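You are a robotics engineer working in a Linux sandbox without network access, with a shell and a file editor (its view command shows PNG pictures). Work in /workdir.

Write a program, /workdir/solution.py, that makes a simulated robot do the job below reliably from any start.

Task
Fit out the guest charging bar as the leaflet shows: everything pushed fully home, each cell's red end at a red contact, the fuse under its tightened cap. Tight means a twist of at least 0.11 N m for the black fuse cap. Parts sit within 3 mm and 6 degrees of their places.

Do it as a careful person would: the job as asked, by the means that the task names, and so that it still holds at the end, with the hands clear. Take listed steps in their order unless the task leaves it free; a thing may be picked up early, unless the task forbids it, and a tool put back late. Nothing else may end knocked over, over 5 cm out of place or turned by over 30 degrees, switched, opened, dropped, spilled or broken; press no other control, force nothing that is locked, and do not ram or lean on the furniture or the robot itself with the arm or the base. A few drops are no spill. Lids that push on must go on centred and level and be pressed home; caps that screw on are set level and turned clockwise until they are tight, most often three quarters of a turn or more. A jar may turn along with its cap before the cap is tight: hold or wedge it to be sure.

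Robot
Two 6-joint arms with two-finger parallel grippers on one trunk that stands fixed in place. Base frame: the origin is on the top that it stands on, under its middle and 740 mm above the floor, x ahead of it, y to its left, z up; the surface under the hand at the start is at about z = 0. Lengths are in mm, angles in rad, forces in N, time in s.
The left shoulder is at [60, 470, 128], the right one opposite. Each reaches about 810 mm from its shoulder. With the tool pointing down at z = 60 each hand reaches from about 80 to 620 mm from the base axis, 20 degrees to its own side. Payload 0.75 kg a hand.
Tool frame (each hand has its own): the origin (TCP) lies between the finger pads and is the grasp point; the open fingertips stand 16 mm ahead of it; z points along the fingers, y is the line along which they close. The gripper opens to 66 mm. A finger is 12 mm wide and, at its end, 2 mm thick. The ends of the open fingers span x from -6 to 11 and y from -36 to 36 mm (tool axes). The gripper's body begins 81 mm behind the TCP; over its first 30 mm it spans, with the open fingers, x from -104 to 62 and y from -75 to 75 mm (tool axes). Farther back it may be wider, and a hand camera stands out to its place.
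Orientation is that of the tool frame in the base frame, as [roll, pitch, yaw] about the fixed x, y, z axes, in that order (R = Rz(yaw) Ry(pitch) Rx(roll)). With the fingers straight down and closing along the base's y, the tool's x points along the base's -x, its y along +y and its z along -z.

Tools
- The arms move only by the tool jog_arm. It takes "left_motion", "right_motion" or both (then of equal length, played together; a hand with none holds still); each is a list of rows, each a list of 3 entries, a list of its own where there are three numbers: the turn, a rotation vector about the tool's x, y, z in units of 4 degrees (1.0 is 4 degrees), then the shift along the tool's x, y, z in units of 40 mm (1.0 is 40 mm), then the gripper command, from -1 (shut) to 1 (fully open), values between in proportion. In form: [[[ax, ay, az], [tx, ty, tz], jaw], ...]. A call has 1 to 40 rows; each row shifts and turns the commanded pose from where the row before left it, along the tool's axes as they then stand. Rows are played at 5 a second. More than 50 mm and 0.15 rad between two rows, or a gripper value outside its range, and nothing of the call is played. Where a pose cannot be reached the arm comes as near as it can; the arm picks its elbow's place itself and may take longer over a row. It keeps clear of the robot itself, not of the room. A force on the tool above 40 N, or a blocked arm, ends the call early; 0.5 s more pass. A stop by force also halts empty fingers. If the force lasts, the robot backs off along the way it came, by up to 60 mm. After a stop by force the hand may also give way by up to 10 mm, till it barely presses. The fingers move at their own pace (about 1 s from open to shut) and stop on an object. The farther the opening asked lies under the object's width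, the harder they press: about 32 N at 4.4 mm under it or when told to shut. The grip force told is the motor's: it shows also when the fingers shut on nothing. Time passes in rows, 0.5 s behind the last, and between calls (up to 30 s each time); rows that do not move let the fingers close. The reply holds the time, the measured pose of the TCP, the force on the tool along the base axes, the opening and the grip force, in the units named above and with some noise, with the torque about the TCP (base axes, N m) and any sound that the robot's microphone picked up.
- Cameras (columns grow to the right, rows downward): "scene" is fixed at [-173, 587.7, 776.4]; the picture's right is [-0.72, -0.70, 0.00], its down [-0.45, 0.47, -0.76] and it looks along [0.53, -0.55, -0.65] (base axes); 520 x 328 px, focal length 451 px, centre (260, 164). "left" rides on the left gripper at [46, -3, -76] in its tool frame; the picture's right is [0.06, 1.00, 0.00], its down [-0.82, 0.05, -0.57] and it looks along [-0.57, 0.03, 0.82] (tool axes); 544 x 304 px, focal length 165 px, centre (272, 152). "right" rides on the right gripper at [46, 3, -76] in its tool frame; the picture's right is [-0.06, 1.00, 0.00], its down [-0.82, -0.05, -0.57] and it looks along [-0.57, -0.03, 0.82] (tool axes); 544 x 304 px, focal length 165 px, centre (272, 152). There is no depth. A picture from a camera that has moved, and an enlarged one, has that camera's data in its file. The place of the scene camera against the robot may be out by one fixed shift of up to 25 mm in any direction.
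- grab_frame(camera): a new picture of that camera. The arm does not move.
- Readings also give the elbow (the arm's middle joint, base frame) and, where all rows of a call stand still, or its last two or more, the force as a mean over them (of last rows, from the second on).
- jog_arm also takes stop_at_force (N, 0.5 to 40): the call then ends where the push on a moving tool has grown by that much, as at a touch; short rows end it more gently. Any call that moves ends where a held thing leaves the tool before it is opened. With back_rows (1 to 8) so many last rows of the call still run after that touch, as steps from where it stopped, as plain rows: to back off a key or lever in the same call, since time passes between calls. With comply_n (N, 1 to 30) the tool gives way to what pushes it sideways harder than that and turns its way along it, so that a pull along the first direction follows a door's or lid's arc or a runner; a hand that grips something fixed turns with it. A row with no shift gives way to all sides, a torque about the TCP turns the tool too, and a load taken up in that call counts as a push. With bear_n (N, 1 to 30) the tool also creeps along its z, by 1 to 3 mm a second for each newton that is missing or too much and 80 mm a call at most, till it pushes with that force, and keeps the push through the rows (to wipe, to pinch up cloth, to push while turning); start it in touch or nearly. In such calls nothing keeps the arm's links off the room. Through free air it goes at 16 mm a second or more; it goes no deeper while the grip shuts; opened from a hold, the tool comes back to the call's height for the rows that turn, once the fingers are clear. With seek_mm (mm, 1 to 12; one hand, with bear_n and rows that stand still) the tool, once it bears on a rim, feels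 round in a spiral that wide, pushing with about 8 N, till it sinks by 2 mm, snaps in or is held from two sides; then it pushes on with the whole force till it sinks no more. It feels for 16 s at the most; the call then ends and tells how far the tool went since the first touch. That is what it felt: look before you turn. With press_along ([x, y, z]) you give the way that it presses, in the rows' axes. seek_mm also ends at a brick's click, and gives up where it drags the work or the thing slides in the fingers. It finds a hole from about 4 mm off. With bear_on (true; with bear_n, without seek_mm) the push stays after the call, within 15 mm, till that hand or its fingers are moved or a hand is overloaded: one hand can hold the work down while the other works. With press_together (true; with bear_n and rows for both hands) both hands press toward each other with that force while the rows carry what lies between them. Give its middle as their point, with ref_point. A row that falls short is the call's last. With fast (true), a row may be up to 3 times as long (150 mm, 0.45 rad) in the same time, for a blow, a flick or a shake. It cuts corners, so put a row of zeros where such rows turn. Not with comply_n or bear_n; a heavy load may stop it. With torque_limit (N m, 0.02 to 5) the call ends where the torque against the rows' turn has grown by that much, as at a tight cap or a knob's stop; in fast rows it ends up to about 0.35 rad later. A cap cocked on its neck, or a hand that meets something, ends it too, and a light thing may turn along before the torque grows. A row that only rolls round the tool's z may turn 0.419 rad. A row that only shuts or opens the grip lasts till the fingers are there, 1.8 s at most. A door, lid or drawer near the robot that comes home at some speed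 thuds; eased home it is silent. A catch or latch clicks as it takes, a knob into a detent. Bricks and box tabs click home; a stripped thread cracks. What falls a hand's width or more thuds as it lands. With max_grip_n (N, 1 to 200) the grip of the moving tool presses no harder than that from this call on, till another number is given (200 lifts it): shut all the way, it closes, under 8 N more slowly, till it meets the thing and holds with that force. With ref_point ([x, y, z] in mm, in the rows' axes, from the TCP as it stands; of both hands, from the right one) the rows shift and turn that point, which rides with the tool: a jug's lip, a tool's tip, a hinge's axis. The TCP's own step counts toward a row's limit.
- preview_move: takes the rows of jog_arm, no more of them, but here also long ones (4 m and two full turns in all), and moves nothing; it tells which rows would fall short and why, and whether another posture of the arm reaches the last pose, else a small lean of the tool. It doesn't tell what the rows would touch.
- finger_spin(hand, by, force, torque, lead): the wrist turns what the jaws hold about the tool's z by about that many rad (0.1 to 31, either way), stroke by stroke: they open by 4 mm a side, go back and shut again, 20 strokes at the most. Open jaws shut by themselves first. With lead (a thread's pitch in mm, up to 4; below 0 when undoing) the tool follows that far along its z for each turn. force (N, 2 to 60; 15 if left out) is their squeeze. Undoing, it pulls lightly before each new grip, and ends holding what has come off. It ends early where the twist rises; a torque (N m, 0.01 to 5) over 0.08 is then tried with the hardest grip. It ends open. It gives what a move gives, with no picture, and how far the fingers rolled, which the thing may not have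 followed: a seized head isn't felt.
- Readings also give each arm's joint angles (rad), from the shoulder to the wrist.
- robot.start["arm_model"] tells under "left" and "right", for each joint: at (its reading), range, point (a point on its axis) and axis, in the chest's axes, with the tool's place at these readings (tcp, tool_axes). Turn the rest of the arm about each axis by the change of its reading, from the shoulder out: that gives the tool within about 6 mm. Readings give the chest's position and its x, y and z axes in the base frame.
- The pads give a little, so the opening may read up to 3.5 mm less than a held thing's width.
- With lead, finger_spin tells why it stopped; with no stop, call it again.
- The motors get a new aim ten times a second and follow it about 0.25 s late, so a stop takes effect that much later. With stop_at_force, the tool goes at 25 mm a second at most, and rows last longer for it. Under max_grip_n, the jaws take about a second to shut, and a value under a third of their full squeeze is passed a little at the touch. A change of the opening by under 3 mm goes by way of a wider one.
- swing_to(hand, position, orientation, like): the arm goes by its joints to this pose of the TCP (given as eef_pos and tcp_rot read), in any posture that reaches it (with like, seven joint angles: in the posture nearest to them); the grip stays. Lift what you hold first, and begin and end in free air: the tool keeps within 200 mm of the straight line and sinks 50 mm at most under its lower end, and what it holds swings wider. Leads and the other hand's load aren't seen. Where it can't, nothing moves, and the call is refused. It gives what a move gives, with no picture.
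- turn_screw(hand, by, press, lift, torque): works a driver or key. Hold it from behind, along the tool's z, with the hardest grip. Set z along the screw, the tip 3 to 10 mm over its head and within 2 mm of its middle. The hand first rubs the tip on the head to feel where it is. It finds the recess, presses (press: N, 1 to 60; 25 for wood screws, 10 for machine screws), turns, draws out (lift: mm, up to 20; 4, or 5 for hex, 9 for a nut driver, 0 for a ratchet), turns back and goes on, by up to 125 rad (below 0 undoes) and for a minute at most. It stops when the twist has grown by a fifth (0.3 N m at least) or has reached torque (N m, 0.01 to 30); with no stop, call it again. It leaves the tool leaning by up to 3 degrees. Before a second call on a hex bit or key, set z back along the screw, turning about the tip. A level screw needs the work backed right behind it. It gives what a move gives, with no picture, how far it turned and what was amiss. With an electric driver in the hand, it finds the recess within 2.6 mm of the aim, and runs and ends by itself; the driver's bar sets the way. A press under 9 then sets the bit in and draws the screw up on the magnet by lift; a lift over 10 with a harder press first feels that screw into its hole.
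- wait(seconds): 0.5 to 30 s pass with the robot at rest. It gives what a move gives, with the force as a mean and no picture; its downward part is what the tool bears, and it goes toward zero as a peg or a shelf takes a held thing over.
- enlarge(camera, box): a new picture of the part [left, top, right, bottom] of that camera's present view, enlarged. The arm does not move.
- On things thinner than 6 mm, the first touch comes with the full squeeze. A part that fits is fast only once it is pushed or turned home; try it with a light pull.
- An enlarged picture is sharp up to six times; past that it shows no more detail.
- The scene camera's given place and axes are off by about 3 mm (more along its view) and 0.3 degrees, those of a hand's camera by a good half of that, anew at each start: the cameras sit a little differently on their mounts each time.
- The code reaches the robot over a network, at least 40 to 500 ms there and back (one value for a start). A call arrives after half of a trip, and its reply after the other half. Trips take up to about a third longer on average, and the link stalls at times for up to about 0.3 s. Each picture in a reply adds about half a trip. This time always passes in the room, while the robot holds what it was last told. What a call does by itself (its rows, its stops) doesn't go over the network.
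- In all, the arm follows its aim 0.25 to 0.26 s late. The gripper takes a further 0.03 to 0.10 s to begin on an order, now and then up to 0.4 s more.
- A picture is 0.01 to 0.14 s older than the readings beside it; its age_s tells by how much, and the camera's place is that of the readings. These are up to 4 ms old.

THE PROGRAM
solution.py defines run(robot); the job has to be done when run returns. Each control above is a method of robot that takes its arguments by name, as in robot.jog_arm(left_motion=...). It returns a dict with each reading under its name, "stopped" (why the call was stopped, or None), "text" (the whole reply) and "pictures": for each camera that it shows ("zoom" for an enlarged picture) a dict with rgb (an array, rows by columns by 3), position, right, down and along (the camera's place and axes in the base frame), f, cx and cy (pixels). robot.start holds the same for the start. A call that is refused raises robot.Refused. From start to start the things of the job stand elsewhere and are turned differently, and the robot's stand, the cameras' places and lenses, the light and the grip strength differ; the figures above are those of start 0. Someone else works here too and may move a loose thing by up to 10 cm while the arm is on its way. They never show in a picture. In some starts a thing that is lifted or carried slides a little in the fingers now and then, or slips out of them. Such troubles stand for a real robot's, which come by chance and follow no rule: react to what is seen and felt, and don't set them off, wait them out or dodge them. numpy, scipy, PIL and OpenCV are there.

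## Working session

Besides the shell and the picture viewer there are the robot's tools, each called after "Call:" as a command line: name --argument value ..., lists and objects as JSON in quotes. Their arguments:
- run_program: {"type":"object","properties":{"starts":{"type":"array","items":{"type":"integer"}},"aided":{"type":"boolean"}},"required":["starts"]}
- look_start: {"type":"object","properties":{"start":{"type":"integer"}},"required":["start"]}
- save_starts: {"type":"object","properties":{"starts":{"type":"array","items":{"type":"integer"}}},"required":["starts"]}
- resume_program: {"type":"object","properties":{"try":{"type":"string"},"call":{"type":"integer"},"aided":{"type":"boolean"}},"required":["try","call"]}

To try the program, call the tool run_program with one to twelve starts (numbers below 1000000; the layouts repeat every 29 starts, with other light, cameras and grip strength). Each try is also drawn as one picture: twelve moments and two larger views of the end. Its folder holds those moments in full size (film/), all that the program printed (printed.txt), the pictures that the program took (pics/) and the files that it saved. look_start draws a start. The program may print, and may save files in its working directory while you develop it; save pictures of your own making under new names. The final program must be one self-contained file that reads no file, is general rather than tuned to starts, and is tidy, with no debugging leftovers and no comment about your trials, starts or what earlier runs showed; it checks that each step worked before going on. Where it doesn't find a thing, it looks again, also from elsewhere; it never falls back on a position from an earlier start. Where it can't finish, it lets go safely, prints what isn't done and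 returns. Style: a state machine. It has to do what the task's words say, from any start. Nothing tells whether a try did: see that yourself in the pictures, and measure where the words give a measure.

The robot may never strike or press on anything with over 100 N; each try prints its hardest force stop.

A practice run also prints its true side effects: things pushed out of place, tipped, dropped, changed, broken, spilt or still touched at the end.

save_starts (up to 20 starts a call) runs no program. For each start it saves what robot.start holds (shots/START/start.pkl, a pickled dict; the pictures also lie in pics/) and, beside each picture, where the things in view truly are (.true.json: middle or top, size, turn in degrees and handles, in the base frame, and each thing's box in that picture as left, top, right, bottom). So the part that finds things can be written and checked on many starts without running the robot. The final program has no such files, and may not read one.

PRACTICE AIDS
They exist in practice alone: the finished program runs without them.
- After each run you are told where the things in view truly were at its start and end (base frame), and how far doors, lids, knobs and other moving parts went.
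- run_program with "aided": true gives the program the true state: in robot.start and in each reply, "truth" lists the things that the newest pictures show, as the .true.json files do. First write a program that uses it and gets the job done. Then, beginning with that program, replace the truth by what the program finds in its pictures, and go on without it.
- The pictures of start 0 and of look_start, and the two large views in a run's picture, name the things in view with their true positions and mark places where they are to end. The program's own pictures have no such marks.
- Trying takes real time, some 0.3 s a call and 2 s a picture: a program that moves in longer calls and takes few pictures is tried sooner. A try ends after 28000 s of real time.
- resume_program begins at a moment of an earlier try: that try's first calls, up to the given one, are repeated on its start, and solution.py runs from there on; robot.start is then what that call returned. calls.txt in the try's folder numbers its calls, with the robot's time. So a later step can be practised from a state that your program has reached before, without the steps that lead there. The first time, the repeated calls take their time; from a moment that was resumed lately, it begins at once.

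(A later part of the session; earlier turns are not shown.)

```bash
cd /workdir; ls; ls dev dev/src; wc -l dev/src/*; cat dev/build.py
```

```text
dev
mont.py
pics
runs
shots
solution.py
start0
tab.py
tab.txt
dev:
__pycache__
build.py
cal.pkl
cal2.pkl
dv.py
ex.py
models.py
parts.pkl
rb0.py
rec.py
rect.py
sol.py
src
t_bar.py
t_cal.py
t_cell.py
t_d2.py
t_d3.py
t_dims.py
t_f2.py
t_find.py
t_fr2.py
t_fr3.py
t_fr4.py
t_fric.py
t_kin.py
t_leaf.py
t_parts.py
t_plan.py

dev/src:
10_geom.py
20_shape.py
25_things.py
30_vision.py
32_search.py
40_arm.py
50_calib.py
60_scene.py
65_find.py
70_plan.py
80_job.py
   99 dev/src/10_geom.py
  133 dev/src/20_shape.py
  115 dev/src/25_things.py
  229 dev/src/30_vision.py
   81 dev/src/32_search.py
  185 dev/src/40_arm.py
   77 dev/src/50_calib.py
  198 dev/src/60_scene.py
  161 dev/src/65_find.py
  182 dev/src/70_plan.py
   78 dev/src/80_job.py
 1538 total
import glob,sys
src=''.join(open(f).read() for f in sorted(glob.glob('/workdir/dev/src/*.py'))).rstrip()+'\n'
open(sys.argv[1] if len(sys.argv)>1 else '/workdir/dev/sol.py','w').write(src)
```

```bash
cd /workdir/dev/src; cat 00* 10_geom.py 20_shape.py 25_things.py
```

```text
"""Fits out the guest charging bar as its leaflet shows.

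Things are located by fitting their shapes to the edges in the hand cameras' pictures.
The fixed bar is the landmark on which the arms' readings are calibrated. A state machine
then finds, picks, inserts, presses and checks each part in the leaflet's order.
Lengths are in mm, angles in rad, and poses are 4 x 4 matrices.
"""
import functools
import itertools
from dataclasses import dataclass, field

import cv2
import numpy as np
from scipy.spatial import ConvexHull
from scipy.spatial.transform import Rotation

cv2.setNumThreads(1)

DEG = np.pi / 180
EX, EY, EZ = np.eye(3)


# ---------------------------------------------------------------- geometry

def norm(v):
    return np.linalg.norm(v, axis=-1)


def unit(v):
    v = np.asarray(v, float)
    return v / np.maximum(norm(v), 1e-9)[..., None]


def turn(rotvec):
    return cv2.Rodrigues(np.array(rotvec, float))[0]


def turn_between(start, end):
    normal = np.cross(start, end)
    return turn(unit(normal) * np.arctan2(norm(normal), start @ end))


def rotvec_of(matrix):
    return Rotation.from_matrix(matrix[:3, :3]).as_rotvec()


def pose(place=(0, 0, 0), axes=None):
    result = np.eye(4)
    result[:3, 3] = place
    if axes is not None:
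        result[:3, :3] = axes
    return result


def spin(angle):
    return pose(axes=turn(EZ * angle))


def inv(frame):
    return pose(-frame[:3, :3].T @ frame[:3, 3], frame[:3, :3].T)


def apply(frame, points):
    return np.asarray(points, float) @ frame[:3, :3].T + frame[:3, 3]


def shifted(frame, by):
    return pose(frame[:3, 3] + by, frame[:3, :3])


def nudged(frame, step):
    """The frame moved by [shift, turn], both along the outer axes and about its own origin."""
    return pose(frame[:3, 3] + step[:3], turn(step[3:6]) @ frame[:3, :3])


def gap(frame, base):
    """The step for which nudged(base, step) is frame."""
    return np.r_[frame[:3, 3] - base[:3, 3], rotvec_of(frame[:3, :3] @ base[:3, :3].T)]


def axes_from(z, y):
    z = unit(z)
    x = unit(np.cross(y, z))
    return np.column_stack([x, np.cross(z, x), z])


def lean_of(frame):
    return float(np.arccos(np.clip(frame[2, 2], -1, 1)))


def ramp(value, zero, one):
    return np.clip((value - zero) / (one - zero), 0, 1)


def sphere_points(count):
    k = np.arange(count) + 0.5
    z, around = 1 - 2 * k / count, k * np.pi * (3 - 5 ** 0.5)
    return np.column_stack([np.sqrt(1 - z * z) * np.cos(around), np.sqrt(1 - z * z) * np.sin(around), z])


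# ---------------------------------------------------------------- shapes

STEP, DARK_INSIDE, LIGHT_INSIDE, DARK_LINE, LIGHT_LINE = range(5)
COLOURS = ("any", "white", "grey", "black", "red", "green", "yellow", "teal", "blue", "purple", "wood")
BOUNDING_WAYS = unit([w for w in itertools.product((-2.4, -1, 0, 1, 2.4), repeat=3)
                      if max(np.abs(w)) > 1 and (0 in w or min(np.abs(w)) > 1)])


@dataclass
class Solid:
    """A convex piece of a thing."""
    points: np.ndarray
    colour: str = "any"
    weight: float = 1.0
    kind: int = STEP

    def planes(self):
        if len(self.points) <= 20:
            return np.unique(ConvexHull(self.points).equations.round(6), axis=0)
        return np.column_stack([BOUNDING_WAYS, -(self.points @ BOUNDING_WAYS.T).max(0)])


@dataclass
class Mark:
    """A closed line on a thing, anticlockwise from outside, seen where all its faces are."""
    points: np.ndarray
    faces: tuple
    kind: int = STEP
    weight: float = 1.0


@dataclass
class Outline:
    """Samples of the edges that a camera sees of a shape."""
    points: np.ndarray
    tangents: np.ndarray
    owners: np.ndarray

    def only(self, keep):
        return Outline(self.points[keep], self.tangents[keep], self.owners[keep])


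class Shape:
    def __init__(self, solids, marks=()):
        self.solids, self.marks = list(solids), list(marks)
        pieces = self.solids + self.marks
        self.kinds = np.array([piece.kind for piece in pieces])
        self.weights = np.array([piece.weight for piece in pieces])
        self.colours = np.array([COLOURS.index(s.colour) for s in self.solids] + [0] * len(self.marks))
        self.points = np.vstack([solid.points for solid in self.solids])
        self.low, self.high = self.points.min(0), self.points.max(0)
        self.centre = (self.low + self.high) / 2
        self.radius = norm(self.points - self.centre).max()
        planes = [solid.planes() for solid in self.solids]
        self.firsts = np.cumsum([0] + [len(p) for p in planes[:-1]])
        self.planes = np.vstack(planes).astype(np.float32)

    def distance(self, points):
        """About how far each point lies outside the shape; negative inside."""
        sides = np.asarray(points, np.float32) @ self.planes[:, :3].T + self.planes[:, 3]
        return np.maximum.reduceat(sides, self.firsts, axis=1).min(1)

    def hides(self, eye, points, owners=None, swell=-0.15):
        """Which points the shape hides from the eye; a point's own solid does not count."""
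        if not len(points):
            return np.zeros(0, bool)
        start = (self.planes[:, :3] @ eye + self.planes[:, 3] - swell).astype(np.float32)
        slope = (points - eye).astype(np.float32) @ self.planes[:, :3].T
        slope[slope == 0] = 1e-9
        cut = -start / slope
        enter = np.maximum.reduceat(np.where(slope < 0, cut, np.float32(0)), self.firsts, axis=1)
        leave = np.minimum.reduceat(np.where(slope > 0, cut, np.float32(1)), self.firsts, axis=1)
        through = np.maximum(enter, 0) < np.minimum(leave, 1)
        if owners is not None:
            own = np.flatnonzero(owners < len(self.solids))
            through[own, owners[own]] = False
        return through.any(1)

    def segments(self, eye):
        """The silhouettes of the solids and the marks that face the eye, as (from, to, owner)."""
        for k, solid in enumerate(self.solids):
            if solid.weight > 0:
                rays = solid.points - eye
                ahead = unit(rays.mean(0))
                seen = rays @ axes_from(ahead, EX if abs(ahead[0]) < 0.8 else EY)
                flat = (seen[:, :2] / np.maximum(seen[:, 2:], 1)).astype(np.float32)
                ring = solid.points[cv2.convexHull(flat, clockwise=True, returnPoints=False)[:, 0]]
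                yield ring, np.roll(ring, -1, 0), np.full(len(ring), k)
        for k, mark in enumerate(self.marks, len(self.solids)):
            rays = unit(eye - mark.points)
            seen = np.all([(rays * face).sum(1) > 0.2 for face in mark.faces], axis=0)
            yield mark.points[seen], np.roll(mark.points, -1, 0)[seen], np.full(seen.sum(), k)

    def outline(self, eye, spacing):
        starts, ends, owners = (np.concatenate(column) for column in zip(*self.segments(eye)))
        spans = ends - starts
        lengths = norm(np.cross(spans, unit(starts - eye))) + 1e-9
        total = np.cumsum(lengths)
        along = np.arange(spacing / 2, total[-1], spacing)
        k = np.searchsorted(total, along)
        points = ends[k] - spans[k] * ((total[k] - along) / lengths[k])[:, None]
        return Outline(points, unit(spans[k]), owners[k]).only(~self.hides(eye, points, owners[k]))


def box(xs, ys, zs, rounding=0.0):
    """Corner points of a box; a number in place of a range is a size about zero."""
    ranges = np.array([(-r / 2, r / 2) if np.isscalar(r) else sorted(r) for r in (xs, ys, zs)], float)
    signs = np.array(list(itertools.product((-1, 1), repeat=3)))
    corners = ranges.mean(1) + signs * ((ranges[:, 1] - ranges[:, 0]) / 2 - rounding)
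    if not rounding:
        return corners
    octant = unit([w for w in itertools.product(range(5), repeat=3) if sum(w) == 4])
    return (corners[:, None] + rounding * signs[:, None] * octant).reshape(-1, 3)


def circle(radius, z, x=0.0, y=0.0, count=40):
    around = np.arange(count) * 2 * np.pi / count
    return np.column_stack([x + radius * np.cos(around), y + radius * np.sin(around), np.full(count, z)])


def lathe(profile, x=0.0, y=0.0, count=40):
    return np.vstack([circle(radius, z, x, y, count) for radius, z in profile])


def rectangle(length, width, z, x=0.0, y=0.0):
    return np.array([[x + a * length / 2, y + b * width / 2, z] for a, b in ((-1, -1), (1, -1), (1, 1), (-1, 1))])


def rim(radius, z, up=1, weight=1.0, axes=np.eye(3)):
    """The near half of a cylinder's edge."""
    return Mark(circle(radius, z) @ axes.T, (axes @ EZ * up, circle(1, 0) @ axes.T), STEP, weight)


# ---------------------------------------------------------------- the things
# A part's frame has its origin where it is seated, z up and x along the line of its pins.

PLATE_TOP, PITCH, HOLDER_Y, HOLDER_TOP = 40.0, 88.0, -240.0, 47.2
BLOCK_TOP, FUSE_HOLE = 24.0, pose((0, -205, 4))
ALONG_X, ALONG_Y = turn(EY * 90 * DEG), turn(EX * 90 * DEG)

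FINGER = Shape([
    Solid(np.vstack([rectangle(11.5, 2, 16, 2.75, 1), [[20, 4.5, -38], [20, 19, -38]], rectangle(45, 16.5, -55, -2.5, 14.75)])),
    Solid(np.array([[x, y, z] for y in (4.5, 23)
                    for x, z in ((19, -39), (27, -44), (31, -53), (24, -62), (24, -81), (-25, -81), (-25, -55))]))])
FINGER_MIRRORED = Shape([Solid(solid.points * (1, -1, 1)) for solid in FINGER.solids])


def fingers(tool, opening):
    """The two fingers as (shape, pose)."""
    return [(FINGER, tool @ pose(EY * opening / 2)), (FINGER_MIRRORED, tool @ pose(-EY * opening / 2))]


def bar_shape():
    """The bar, from the table under its middle socket, with y away from the fuse holder."""
    sockets = PITCH * np.arange(-2, 3)
    solids = [Solid(box(83.6, (y - 41.65, y + 41.65), (PLATE_TOP - 3.6, PLATE_TOP), 1.8), "white", 1.0, LIGHT_INSIDE)
              for y in sockets]
    solids += [Solid(box(90, (-277, 222), (0, PLATE_TOP - 4)), weight=0),
               Solid(lathe([(7.3, PLATE_TOP - 4), (7.3, HOLDER_TOP - 0.1)], y=HOLDER_Y), weight=0),
               Solid(box(24, (-299, 244), (0, 7)), weight=0), Solid(box((45, 75), (-266, -246), (0, 22)), weight=0)]
    marks = [Mark(circle(24.66, PLATE_TOP, y=y, count=72), (EZ,), DARK_LINE, 1.5) for y in sockets]
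    marks += [Mark(circle(2.65, PLATE_TOP, y=y + pin), (EZ,), DARK_INSIDE, 2.0) for y in sockets for pin in (-9.5, 9.5)]
    return Shape(solids, marks + [Mark(circle(7.55, HOLDER_TOP, y=HOLDER_Y), (EZ,), LIGHT_INSIDE, 2.0)])


def round_pins():
    return [Solid(lathe([(2, 0), (2, -17), (1.4, -18.5), (0.3, -19)], x=x, count=12), weight=0.5) for x in (-9.5, 9.5)]


def usb_plug():
    return [Solid(box(12, 4.5, (-9, 0)))]


def usb_charger_shape(colour):
    port = Mark(rectangle(14.1, 6.4, 40), (EZ,), LIGHT_LINE, 2.0) if colour == "black" \
        else Mark(rectangle(13.3, 5.7, 40), (EZ,), DARK_INSIDE, 2.0)
    return Shape([Solid(box(38, 26, (0, 40), 4), colour)] + round_pins(), [port])


def adaptor_shape():
    slots = [Mark(rectangle(3.4, 8.5, 28, x=x), (EZ,), LIGHT_LINE, 1.5) for x in (-6.35, 6.35)]
    return Shape([Solid(box(38, 36, (0, 28), 4), "red")] + round_pins(), slots)


def flat_pin_shape():
    pins = [Solid(box((x - 0.75, x + 0.75), 6.3, (-16, 0)), weight=0.5) for x in (-6.35, 6.35)]
    return Shape([Solid(box(28, 28, (0, 30), 4), "blue")] + pins, [Mark(rectangle(12.2, 5, 30), (EZ,), DARK_INSIDE, 2.0)])


def blank_shape():
    return Shape([Solid(lathe([(18, 0), (18, 2.5)]), "green"), Solid(box(26, 5, (0.5, 19), 2), "green")] + round_pins(),
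                 [rim(18, 2.5, weight=0.4)])


def cell_charger_shape():
    solids = [Solid(box(62, 50, (0, 24), 3.2), "grey")] + round_pins()
    for y in (-12.5, 12.5):
        solids += [Solid(box((26.3, 29.1), (y - 6, y + 6), (24, 37.6)), "red", 1.5),
                   Solid(box((-29.1, -26.3), (y - 6, y + 6), (24, 37.6)), weight=0.5)]
        for xs in ((14.3, 20.2), (-20.2, -14.3)):
            solids += [Solid(box(xs, (y + near, y + far), (24, top)), "black", 0.7, DARK_INSIDE)
                       for near, far, top in ((7.65, 10.1, 33), (-10.1, -7.65, 33), (-10.1, 10.1, 26))]
    return Shape(solids)


def night_light_shape():
    bulb = lathe([(7, 20), (12.6, 27.6), (14, 36), (9.8, 45.7), (3.9, 49.6), (0.2, 50)])
    return Shape([Solid(bulb, "yellow"), Solid(box(20, 12, (0, 20), 2), "white")] + usb_plug())


def fan_shape():
    marks = [rim(21, 6 * side, side, 0.5, ALONG_Y) for side in (-1, 1)]
    marks += [Mark(circle(18.8, 6 * side) @ ALONG_Y.T, (ALONG_Y @ EZ * side,), STEP, 0.4) for side in (-1, 1)]
    for mark in marks:
        mark.points = mark.points + 49.2 * EZ
    head = lathe([(21, -6), (21, 6)]) @ ALONG_Y.T + 49.2 * EZ
    return Shape([Solid(head, "teal"), Solid(box(20, 12, (0, 29.7), 2), "teal")] + usb_plug(), marks)


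def cell_shape():
    """A cell from its middle, with z toward the red end."""
    return Shape([Solid(lathe([(7, -24.9), (7.18, -24.7), (7.18, 14.2)]), "purple"),
                  Solid(lathe([(7.18, 14.2), (7.18, 23.85), (7, 24.05)]), "red"), Solid(lathe([(3.1, 24), (3.1, 25.25)]), weight=0)],
                 [Mark(circle(5.75, -25.25), (-EZ,), STEP, 1.5), Mark(circle(3.1, 25.25), (EZ,))])


def cap_shape():
    return Shape([Solid(lathe([(11.85, 0), (11.85, 22)]), "black"), Solid(lathe([(11.5, 22), (11, 26)]), "black")],
                 [rim(11, 26, weight=0.3), Mark(circle(8, 0), (-EZ,), DARK_INSIDE)])


def fuse_shape():
    bands = [Mark(circle(3.15, z), (circle(1, 0),)) for z in (6.3, 25.7)]
    return Shape([Solid(lathe([(3.1, 0), (3.1, 32)]))], [rim(3.1, 32, weight=0.5), rim(3.1, 0, -1, 0.5)] + bands)


def leaflet_shape():
    face = np.array([(-97, 210, 1), (-97, -210, 1), (53, -210, 265), (53, 210, 265)], float)
    outward = unit(np.cross(face[1] - face[0], face[2] - face[1]))
    return Shape([Solid(np.vstack([face - 0.3 * outward, [(97, 210, 0), (97, -210, 0)]]), weight=0)],
                 [Mark(face, (outward,), LIGHT_INSIDE)])


BAR, LEAFLET = bar_shape(), leaflet_shape()
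TRUNK = Shape([Solid(lathe([(50, 0), (50, 600)], count=8))])
BLOCK = Shape([Solid(box(136, 450, (3, BLOCK_TOP)), "wood"), Solid(box(136, 450, (0, 3)), weight=0)])
cat: '00*': No such file or directory
```

```bash
cd /workdir/dev/src; cat 30_vision.py 32_search.py 40_arm.py
```

```text
# ---------------------------------------------------------------- seeing

HUES = {"red": (358, 12), "green": (128, 24), "yellow": (47, 9), "teal": (180, 16),
        "blue": (218, 17), "purple": (262, 22), "wood": (25, 12)}


def likeness(colour, rgb):
    """How well white-balanced pixels, 1 being a socket's white, go with a named colour: 0 to 1."""
    if colour == "any":
        return np.ones(rgb.shape[:-1], np.float32)
    hue, saturation, value = np.moveaxis(cv2.cvtColor(np.maximum(rgb, 1e-3), cv2.COLOR_RGB2HSV), -1, 0)
    saturation = saturation * value / (value + 0.03)
    if colour in HUES:
        middle, width = HUES[colour]
        off = np.abs((hue - middle + 180) % 360 - 180)
        least = 0.22 if colour == "wood" else 0.3
        return ramp(off, width * 1.4, width * 0.8) * ramp(saturation, least, least + 0.15)
    if colour == "black":
        return ramp(value, 0.48, 0.32) * ramp(saturation, 0.5, 0.35)
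    return ramp(value, 0.13, 0.25) * ramp(saturation, 0.38, 0.25)


class View:
    """A picture with the pose of its camera, whose x, y, z are right, down and along."""

    def __init__(self, picture, camera, white, covers=()):
        self.picture, self.rgb, self.f = picture, picture["rgb"], float(picture["f"])
        self.centre = np.array([picture["cx"], picture["cy"]], float) - 0.5
        self.size = np.array(self.rgb.shape[1::-1])
        self.camera, self.white, self.covers = camera, np.float32(white), list(covers)
        self.blurred = {}

    def image(self, level=0):
        if level not in self.blurred:
            self.blurred[level] = cv2.GaussianBlur(self.rgb / self.white, (0, 0), 0.6 * 2 ** level)
        return self.blurred[level]

    def project(self, points):
        local = apply(inv(self.camera), points)
        depth = np.maximum(local[..., 2], 1.0)
        return self.f * local[..., :2] / depth[..., None] + self.centre, depth

    def rays(self, pixels):
        flat = (np.asarray(pixels, float) - self.centre) / self.f
        return flat @ self.camera[:3, :2].T + self.camera[:3, 2]

    def on_level(self, pixels, z):
        rays = self.rays(pixels)
        return self.camera[:3, 3] + rays * ((z - self.camera[2, 3]) / np.minimum(rays[..., 2:], -1e-3))

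    def shows(self, points, others=(), border=3):
        """Which points are in the picture, hidden neither by the fingers nor by the other things."""
        pixels, depth = self.project(points)
        seen = np.all((pixels > border) & (pixels < self.size - 1 - border), axis=1) & (depth > 20)
        eye = self.camera[:3, 3]
        rays = unit(points - eye)
        for shape, frame in [(s, self.camera @ f) for s, f in self.covers] + list(others):
            near = seen & (norm(np.cross(apply(frame, shape.centre) - eye, rays)) < shape.radius + 2)
            if near.any():
                back = inv(frame)
                seen[near] = ~shape.hides(apply(back, eye), apply(back, points[near] - 3 * rays[near]), swell=0.7)
        return seen

    def mask(self, things):
        """The pixels that these things cover."""
        covered = np.zeros(self.size[::-1], np.uint8)
        for shape, frame in things:
            for solid in shape.solids:
                pixels, depth = self.project(apply(frame, solid.points))
                if depth.min() > 1:
                    cv2.fillConvexPoly(covered, cv2.convexHull(np.rint(pixels).astype(np.int32)), 1)
        return covered

    def sample(self, pixels, level=0):
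        pixels = pixels.astype(np.float32)
        return cv2.remap(self.image(level), pixels[..., 0], pixels[..., 1], cv2.INTER_LINEAR,
                         borderMode=cv2.BORDER_REPLICATE)


def contrast(change, level):
    """The size of a colour change against the local brightness; hue counts more than shade."""
    shade = change.mean(-1)
    return np.sqrt(shade ** 2 + 1.5 * ((change - shade[..., None]) ** 2).sum(-1)) / (level + 0.12)


class Scan:
    """How much each place across a shape's expected edges looks like such an edge in one view."""
    HALF = 12

    def __init__(self, view, shape, frame, reach, others=()):
        eye = apply(inv(frame), view.camera[:3, 3])
        pixel = norm(np.clip(eye, shape.low, shape.high) - eye) / view.f
        self.spacing = max(3.5 * pixel, 0.35 * reach, min(shape.radius / 45, 1.6))
        line = shape.outline(eye, self.spacing)
        line = line.only(view.shows(apply(frame, line.points), others))
        self.line, self.count = line, len(line.points)
        if not self.count:
            return
        points = apply(frame, line.points)
        self.pixels, depth = view.project(points)
        along = unit(view.project(points + 0.1 * line.tangents @ frame[:3, :3].T)[0] - self.pixels)
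        self.normals = np.column_stack([-along[:, 1], along[:, 0]])
        self.pixel = float(np.median(depth)) / view.f
        level = int(np.clip(np.ceil(np.log2(reach / self.pixel / (self.HALF - 2))), 0, 3))
        self.step = 2 ** level
        self.reach = max(reach / self.pixel, 2.0)
        slant = (self.normals * (self.pixels - view.centre)).sum(1) / view.f
        pull = np.column_stack([self.normals, -slant]) @ view.camera[:3, :3].T * (view.f / depth)[:, None]
        self.jacobian = np.hstack([pull, np.cross(points - frame[:3, 3], pull)])
        self.weights = shape.weights[line.owners]
        self.find_peaks(view, level, along, shape.kinds[line.owners], shape.colours[line.owners])

    def find_peaks(self, view, level, along, kinds, colours):
        offsets = np.arange(-self.HALF - 3, self.HALF + 4) * self.step
        across = self.pixels[:, None] + offsets[:, None] * self.normals[:, None]
        before, middle, after = (view.sample(across + k * 1.3 * self.step * along[:, None], level) for k in (-1, 0, 1))
        profile = (before + middle + after) / 3
        shade = profile.mean(-1)
        light = shade[:, self.HALF - 2:self.HALF + 9].mean(1, keepdims=True)
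        change = profile[:, 3:-1] - profile[:, 1:-3]
        strength = contrast(change, light)
        strength[kinds == DARK_INSIDE] *= change[kinds == DARK_INSIDE].mean(-1) > 0
        strength[kinds == LIGHT_INSIDE] *= change[kinds == LIGHT_INSIDE].mean(-1) < 0
        pale = profile[..., 1:].mean(-1)
        ridge = (pale[:, 2:-2] - (pale[:, :-4] + pale[:, 4:]) / 2) / (light + 0.12)
        strength[kinds == DARK_LINE] = 2 * np.maximum(-ridge[kinds == DARK_LINE], 0)
        strength[kinds == LIGHT_LINE] = np.maximum(ridge[kinds == LIGHT_LINE], 0)
        left, here, right = strength[:, :-2], strength[:, 1:-1], strength[:, 2:]
        askew = contrast((after - before)[:, 3:-3], light) / 1.3
        self.merit = here ** 2 / (here ** 2 + 0.06 ** 2 + 4 * askew ** 2) * ((here >= left) & (here > right))
        self.merit *= 0.6 + 0.4 * here / (cv2.dilate(here, np.ones((1, 9), np.uint8)) + 1e-6)
        for colour in np.unique(colours[colours > 0]):
            rows = colours == colour
            inside = likeness(COLOURS[colour], profile[rows])
            self.merit[rows] *= 0.15 + 0.85 * np.maximum(inside[:, :-6], inside[:, 1:-5])
        bend = np.minimum(left - 2 * here + right, -1e-6)
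        self.places = offsets[3:-3] + self.step * np.clip((left - right) / (2 * bend), -0.5, 0.5)

    def match(self, expected, spread):
        """For each sample the offset of the best edge near the expected one, and its merit."""
        merit = self.merit * np.exp(-0.5 * ((self.places - expected[:, None]) / spread) ** 2)
        best = merit.argmax(1)
        rows = np.arange(self.count)
        return self.places[rows, best], merit[rows, best]


@dataclass
class Fit:
    frame: np.ndarray
    support: float = 0.0
    length: float = 0.0
    information: np.ndarray = field(default_factory=lambda: np.zeros((6, 6)))
    belief: float = 1.0

    @property
    def evidence(self):
        return (self.support * self.belief - 0.15) * self.length ** 0.5


def stiffness(shift, angle, axes=np.eye(3)):
    """The information of a pose known to these spreads along and about the given axes."""
    spreads = np.r_[np.broadcast_to(shift, 3), np.broadcast_to(angle, 3)]
    both = np.kron(np.eye(2), axes)
    return both @ np.diag(1 / spreads ** 2) @ both.T


def fit_shape(views, shape, frame, reaches, prior=None, others=(), slack=0.0):
    """Move a shape until its edges lie on the pictures' edges, searching as far as each reach in turn.

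    The prior is (pose, information). All views but the last may be off by about the slack."""
    anchor, hold = prior if prior is not None else (frame, stiffness(100.0, 3.0))
    size = 6 + 3 * (len(views) - 1)
    result, slips, tether = Fit(frame), np.zeros((len(views), 3)), 1 / max(slack, 1e-3) ** 2
    for reach in reaches:
        scans = [(k, Scan(view, shape, shifted(frame, slips[k]), reach, others)) for k, view in enumerate(views)]
        scans = [(k, scan) for k, scan in scans if scan.count > 5]
        if not scans:
            return Fit(frame)
        step = np.zeros(size)
        for share in (0.6, 0.45, 0.3, 0.3):
            seen, pull = np.zeros((size, size)), np.zeros(size)
            found = length = 0.0
            for k, scan in scans:
                rows = np.zeros((scan.count, size))
                rows[:, :6] = scan.jacobian
                if k < len(views) - 1:
                    rows[:, 6 + 3 * k:9 + 3 * k] = scan.jacobian[:, :3]
                spread = max(scan.reach * share, 0.9)
                offset, merit = scan.match(rows @ step, spread)
                weights = merit * scan.weights / (1.5 * spread) ** 2
                seen += rows.T @ (rows * weights[:, None])
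                pull += rows.T @ (offset * weights)
                found += (merit * scan.weights).sum() * scan.spacing
                length += scan.weights.sum() * scan.spacing
            system = seen + np.diag(np.r_[np.zeros(6), np.full(size - 6, tether)])
            system[:6, :6] += hold + stiffness(3 * reach, 3 * reach / shape.radius)
            pull += np.r_[hold @ gap(anchor, frame), -tether * slips[:-1].ravel()]
            step = np.linalg.solve(system, pull)
        frame = nudged(frame, step)
        slips[:-1] += step[6:].reshape(-1, 3)
        result = Fit(frame, found / length, length, seen[:6, :6])
    return result


def narrowing(widest, views, frame):
    """Reaches from the widest down to what the sharpest view resolves."""
    finest = max(1.7 * min(norm(frame[:3, 3] - view.camera[:3, 3]) / view.f for view in views), 0.3)
    return np.geomspace(max(widest, finest), finest, max(int(np.log(widest / finest) / 0.55), 0) + 2)


def best_fit(views, shape, guesses, spread, prior=None, others=(), slack=0.0, tries=6):
    """The best of several fits: from each guess, and from poses scattered about them and the best so far."""
    scatter = np.random.default_rng(0).normal(size=(tries, 6)) * spread * np.repeat([0.4, 0.4 / shape.radius], 3)
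    wide, narrow = (narrowing(reach, views, guesses[0]) for reach in (spread, 0.4 * spread))

    def worth(fit):
        if prior is None:
            return fit.evidence
        off = gap(fit.frame, prior[0])
        return fit.evidence - 0.002 * fit.length ** 0.5 * (off @ prior[1] @ off)

    fits = [fit_shape(views, shape, guess, reaches, prior, others, slack) for guess in guesses for reaches in (wide, narrow)]
    for k, step in enumerate(scatter):
        start = guesses[0] if k % 3 == 2 else max(fits, key=worth).frame
        fits.append(fit_shape(views, shape, nudged(start, step), narrow, prior, others, slack))
    return max(fits, key=worth)



class Templates:
    """A shape's outlines from all around, for finding it in any attitude."""
    SAMPLES, ROLLS, WAYS = 64, 30, 16

    def __init__(self, shape, folds):
        self.shape = shape
        if folds == 0:
            sides = np.array([[0, np.sin(a), np.cos(a)] for a in np.linspace(0.05, np.pi - 0.05, 17)])
        else:
            sides = sphere_points(220)
            sides = sides[sides[:, 1] >= 0] if folds == 2 else sides
        rolls = np.array([turn(EZ * 2 * np.pi * k / self.ROLLS) for k in range(self.ROLLS)])
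        lines = [shape.outline(shape.centre + 220 * side, 0.5) for side in sides]
        self.lengths = np.array([shape.weights[line.owners].sum() / 2 for line in lines])
        lines = [line.only(np.linspace(0, len(line.points) - 1, self.SAMPLES).astype(int)) for line in lines]
        self.points = np.float32([line.points - shape.centre for line in lines])
        self.tangents = np.float32([line.tangents for line in lines])
        self.owners = np.array([line.owners for line in lines])
        facing = np.array([axes_from(-side, EX).T for side in sides])
        self.turns = np.float32(rolls[None] @ facing[:, None]).reshape(-1, 3, 3)
        self.sides = np.repeat(np.arange(len(sides)), self.ROLLS)

    def responses(self, view, places, scale):
        """For each colour of the shape and each way that an edge may face, a map of how it fits."""
        level = int(np.clip(round(np.log2(scale * view.f / norm(places[0, 0] - view.camera[:3, 3]))), 0, 3))
        patch = view.sample(view.project(places)[0], level)
        coarse = places[1::3, 1::3]
        seen = view.shows(coarse.reshape(-1, 3)).reshape(coarse.shape[:2]).astype(np.uint8)
        seen = cv2.erode(cv2.resize(seen, patch.shape[:2], interpolation=cv2.INTER_NEAREST), np.ones((5, 5))) > 0
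        light = cv2.blur(patch.mean(-1), (5, 5))
        dx, dy = (cv2.Sobel(patch, -1, a, 1 - a) / 4 for a in (1, 0))
        colours = np.unique(self.shape.colours)
        likes = [cv2.blur(likeness(COLOURS[c], patch), (3, 3)) for c in colours]
        maps = np.zeros((len(colours), self.WAYS) + seen.shape, np.uint8)
        for way in range(self.WAYS):
            c, s = np.float32([np.cos(2 * np.pi * way / self.WAYS), np.sin(2 * np.pi * way / self.WAYS)])
            across, along = contrast(c * dx + s * dy, light) ** 2, contrast(c * dy - s * dx, light) ** 2
            edge = across / (across + 0.09 ** 2 + 4 * along)
            for k, like in enumerate(likes):
                out = (round(2 * float(s)), round(2 * float(c)))
                value = edge * (0.15 + 0.85 * np.roll(like, out, (0, 1)))
                if COLOURS[colours[k]] in HUES:
                    value *= 1 - 0.5 * np.roll(like, (-out[0], -out[1]), (0, 1))
                value = cv2.dilate(np.where(seen, value, 0.25).astype(np.float32), np.ones((3, 3)))
                maps[k, way] = 127 * (cv2.blur(value, (3, 3)) + cv2.dilate(value, np.ones((3, 3))))
        return maps, np.searchsorted(colours, self.shape.colours)

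    def search(self, view, middle, radius, count, allowed=None):
        """The poses, with their centre within about radius of middle, that match the view best."""
        shape, eye = self.shape, view.camera[:3, 3]
        distance, axes = norm(middle - eye), axes_from(middle - eye, view.camera[:3, 1])
        scale = shape.radius / 32
        steps = int(np.ceil(radius / scale / 2))
        half = 2 * steps + 42
        grid = np.arange(-half, half + 1) * scale
        maps, colour_of = self.responses(view, middle + grid[:, None] * axes[:, 0] + grid[:, None, None] * axes[:, 1], scale)
        windows = np.lib.stride_tricks.sliding_window_view(maps, (4 * steps + 1,) * 2, (2, 3))[..., ::2, ::2]
        tried = np.arange(len(self.turns)) if allowed is None else np.flatnonzero(allowed(axes @ self.turns))
        scores, places = np.zeros(len(tried)), np.zeros(len(tried), int)
        batch = max(1, 60000 // (2 * steps + 1) ** 2)
        for first in range(0, len(tried), batch):
            some = slice(first, first + batch)
            turns, sides = self.turns[tried[some]].transpose(0, 2, 1), self.sides[tried[some]]
            points, tangents, owners = self.points[sides] @ turns, self.tangents[sides] @ turns, self.owners[sides]
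            cells = np.clip(np.rint(points[..., :2] / (1 + points[..., 2:] / distance) / scale).astype(int) + 42, 0, 84)
            ways = np.rint(np.arctan2(tangents[..., 0], -tangents[..., 1]) * self.WAYS / (2 * np.pi)).astype(int)
            values = windows[colour_of[owners], ways % self.WAYS, cells[..., 1], cells[..., 0]]
            weights = np.float32(shape.weights[owners])[:, None]
            means = (weights @ values.reshape(len(sides), self.SAMPLES, -1).astype(np.float32))[:, 0] / weights.sum(2)
            scores[some], places[some] = (means.max(1) / 254 - 0.25) * self.lengths[sides] ** 0.5, means.argmax(1)
        found = []
        for k in np.argsort(-scores)[:12 * count]:
            attitude = axes @ self.turns[tried[k]]
            if all(np.trace(attitude.T @ other[:3, :3]) < 1 + 2 * np.cos(22 * DEG) for other in found):
                row, column = np.array(divmod(places[k], 2 * steps + 1)) - steps
                centre = middle + 2 * scale * (column * axes[:, 0] + row * axes[:, 1])
                attitude = axes_from(attitude[:, 2], attitude[:, 1])
                found.append(pose(centre - attitude @ shape.centre, attitude))
        return found[:count]


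# ---------------------------------------------------------------- the arms
# Joint angles are waist, shoulder, elbow, forearm roll, wrist and hand roll, signed alike on both sides.

UPPER_ARM, FOREARM, HAND = np.array([59.55, 0, 300.0]), 300.0, 199.65
JOINT_AXES = (EZ, EY, EY, EZ, EY, EZ)
LINKS = (0 * EZ, 0 * EZ, UPPER_ARM, FOREARM * EZ, 0 * EZ, 0 * EZ)
LOWEST = np.array([-2.9, -1.6, 0.4, -2.9, 0.3, -2.9])
HIGHEST = np.array([2.9, 1.17, 2.75, 2.9, 2.12, 2.9])
FRICTION = np.array([0.14, 0.45, 0.33, 0.14, 0.18, 0.14]) * DEG
FRICTION_BY_REACH = np.array([0, 0.0011, 0, 0, 0, 0]) * DEG
SPRINGS = np.array([43, 265, 227, 78, 37, 10.4]) * 1000
DOWN = np.diag([-1.0, 1.0, -1.0])
OPEN = 66.0


def joint_frames(shoulder, joints):
    frames = [pose(shoulder)]
    for angle, axis, link in zip(joints, JOINT_AXES, LINKS):
        frames.append(frames[-1] @ pose(link, turn(axis * angle)))
    return frames[1:]


def forward(shoulder, joints):
    return joint_frames(shoulder, joints)[-1] @ pose(HAND * EZ)


def jacobian(shoulder, joints):
    frames = joint_frames(shoulder, joints)
    axes = np.array([frame[:3, :3] @ axis for frame, axis in zip(frames, JOINT_AXES)])
    levers = apply(frames[-1], HAND * EZ) - np.array([frame[:3, 3] for frame in frames])
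    return np.hstack([np.cross(axes, levers), axes]).T


def inverse(shoulder, tools):
    """The joint angles for one pose or many; out of reach the elbow is straight, which is past LOWEST."""
    wrist = tools[..., :3, 3] - HAND * tools[..., :3, 2] - shoulder
    upper, crank, span = norm(UPPER_ARM), np.arctan2(UPPER_ARM[0], UPPER_ARM[2]), norm(wrist)
    bend = np.arccos(np.clip((span ** 2 - upper ** 2 - FOREARM ** 2) / (2 * upper * FOREARM), -1, 1))
    waist = np.arctan2(wrist[..., 1], wrist[..., 0])
    lean = np.arctan2(norm(wrist[..., :2]), wrist[..., 2]) - np.arctan2(FOREARM * np.sin(bend), upper + FOREARM * np.cos(bend))
    rest = Rotation.from_euler("ZY", np.stack([waist, lean + bend], -1)).inv().as_matrix() @ tools[..., :3, :3]
    return np.stack([waist, lean - crank, bend + crank, np.arctan2(rest[..., 1, 2], rest[..., 0, 2]),
                     np.arccos(np.clip(rest[..., 2, 2], -1, 1)), np.arctan2(rest[..., 2, 1], -rest[..., 2, 0])], -1)


def leeway(joints):
    """How far the joints stay from their limits; negative for a pose out of reach."""
    return np.minimum(joints - LOWEST, HIGHEST - joints).min(-1)


def camera_of(picture):
    return pose(picture["position"], axes_from(picture["along"], picture["down"]))


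class Arm:
    """One arm. Poses are true poses of the tool, except those called read or commanded."""

    def __init__(self, robot, side):
        self.robot, self.side, self.sign = robot, side, 1 if side == "left" else -1
        start = self.reply = robot.start
        self.shoulder = np.add(start["chest position"], start["arm_model"][side]["point"][1])
        self.read = self.commanded = self.read_pose()
        self.lens = start["pictures"][side]
        self.mount = self.told_mount = inv(self.read) @ camera_of(self.lens)
        self.offsets, self.stand, self.sag = np.zeros(6), np.zeros(3), np.zeros(6)
        self.white = np.array([215.0, 205.0, 180.0])
        self.jaw = 1.0

    def read_pose(self):
        turned = Rotation.from_euler("xyz", self.reply[self.side + "_tcp_rot"])
        return pose(self.reply[self.side + "_eef_pos"], turned.as_matrix())

    @property
    def joints(self):
        return inverse(self.shoulder, self.read)

    @property
    def tool(self):
        return self.tool_at(self.joints)

    @property
    def opening(self):
        return self.reply[self.side + "_gripper_width"]

    def tool_at(self, joints):
        return forward(self.shoulder + self.stand, joints + self.offsets)

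    def joints_for(self, tools):
        return inverse(self.shoulder + self.stand, tools) - self.offsets

    def call(self, control, **arguments):
        self.reply = getattr(self.robot, control)(**arguments)
        self.read = self.read_pose()
        return self.reply

    def forget_command(self):
        self.commanded, self.sag = self.read, np.zeros(6)

    def play(self, commands, **options):
        """Command these poses in turn. Returns why the robot stopped early, if it did."""
        rows = []
        for command in commands:
            start, whole = self.commanded, gap(command, self.commanded)
            count = int(max(norm(whole[:3]) / 48, norm(whole[3:]) / 0.145)) + 1
            for k in range(count):
                step = inv(self.commanded) @ nudged(start, whole * (k + 1) / count)
                rows.append([(rotvec_of(step) / (4 * DEG)).round(5).tolist(), (step[:3, 3] / 40).round(5).tolist(), self.jaw])
                self.commanded = self.commanded @ step
            self.commanded = command
        for first in range(0, len(rows), 40):
            stopped = self.call("jog_arm", **{self.side + "_motion": rows[first:first + 40]}, **options)["stopped"]
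            if stopped:
                self.forget_command()
                return stopped
        return None

    def swing(self, route, pace=36.0):
        """Go through these joint angles in free air."""
        joints, commands = inverse(self.shoulder, self.commanded), []
        for goal in np.array(route) + self.sag:
            trial = [forward(self.shoulder, q) for q in np.linspace(joints, goal, 9)]
            steps = np.array([gap(b, a) for a, b in zip(trial, trial[1:])])
            count = int(8 * max(norm(steps[:, :3]).max() / pace, norm(steps[:, 3:]).max() / 0.135)) + 1
            commands += [forward(self.shoulder, q) for q in np.linspace(joints, goal, count + 1)[1:]]
            joints = goal
        stopped = self.play(commands + commands[-1:])
        if np.abs(self.joints - joints).max() > 3.5 * DEG:
            self.forget_command()
        return stopped

    def glide(self, goal, pace=8.0, push=None, rest=1, **options):
        """Go straight to a pose, each joint's command leading by what its friction takes up.

        A push (force, point) is built up on the way by bending the joints' springs."""
        start, whole = self.tool, gap(goal, self.tool)
        count = int(max(norm(whole[:3]), 300 * norm(whole[3:])) / pace) + 2
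        shares = np.sin(np.linspace(0, np.pi / 2, count + 1))
        path = self.joints_for(np.array([nudged(start, whole * share) for share in shares]))
        friction = FRICTION + FRICTION_BY_REACH * norm(goal[:2, 3] - self.shoulder[:2])
        ways = np.clip(np.diff(path, axis=0) / np.diff(shares)[:, None] / (0.05 * DEG), -1, 1)
        commands = path[1:] + self.sag + ways * friction
        if push is not None:
            force, point = push
            wrench = np.r_[force, np.cross(point - goal[:3, 3], force)]
            commands += shares[1:, None] * (wrench @ jacobian(self.shoulder, path[-1] + self.offsets)) / SPRINGS
        commands = [forward(self.shoulder, joints) for joints in commands]
        stopped = self.play(commands + commands[-1:] * rest, **options)
        if push is None and not stopped:
            gain = np.where(np.abs(path[-1] - path[0]) > 0.6 * DEG, 0.8, 0.4)
            self.sag += np.clip(gain * (path[-1] - self.joints), -DEG, DEG)
        return stopped

    def miss(self, goal, point):
        """By how much a point that rides with the tool, given where it is at the goal, falls short of that."""
        return point - apply(self.tool @ inv(goal), point)

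    def settle(self, goal, point, tolerance, tries=4):
        """Glide to a pose till a point that rides with the tool is there within the tolerance, sideways."""
        for _ in range(tries):
            if self.glide(goal):
                return False
            if norm(self.miss(goal, point) * (1, 1, 0.4)) < tolerance:
                return True
        return False

    def set_jaw(self, opening, **options):
        self.jaw = float(np.clip(2 * opening / OPEN - 1, -1, 1))
        return self.play([self.commanded] * 2, **options)

    def view_from(self, tool, opening=None, picture=None):
        covers = fingers(inv(self.mount), self.opening if opening is None else opening)
        return View(picture or self.lens, tool @ self.mount, self.white, covers)

    def photograph(self, points):
        """An enlarged picture that takes in these points, as far as the camera sees them."""
        whole = self.view_from(self.tool)
        pixels = np.clip(whole.project(points)[0], 0, whole.size)
        half = whole.size / 2 * np.clip((np.ptp(pixels, axis=0) / whole.size).max(), 1 / 6, 1)
        middle = np.clip((pixels.min(0) + pixels.max(0)) / 2, half, whole.size - half)
        frame = np.rint(np.r_[middle - half, middle + half]).astype(int).tolist()
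        picture = self.robot.enlarge(camera=self.side, box=frame)["pictures"]["zoom"]
        self.read = camera_of(picture) @ inv(self.told_mount)
        return self.view_from(self.tool, picture=picture)
```

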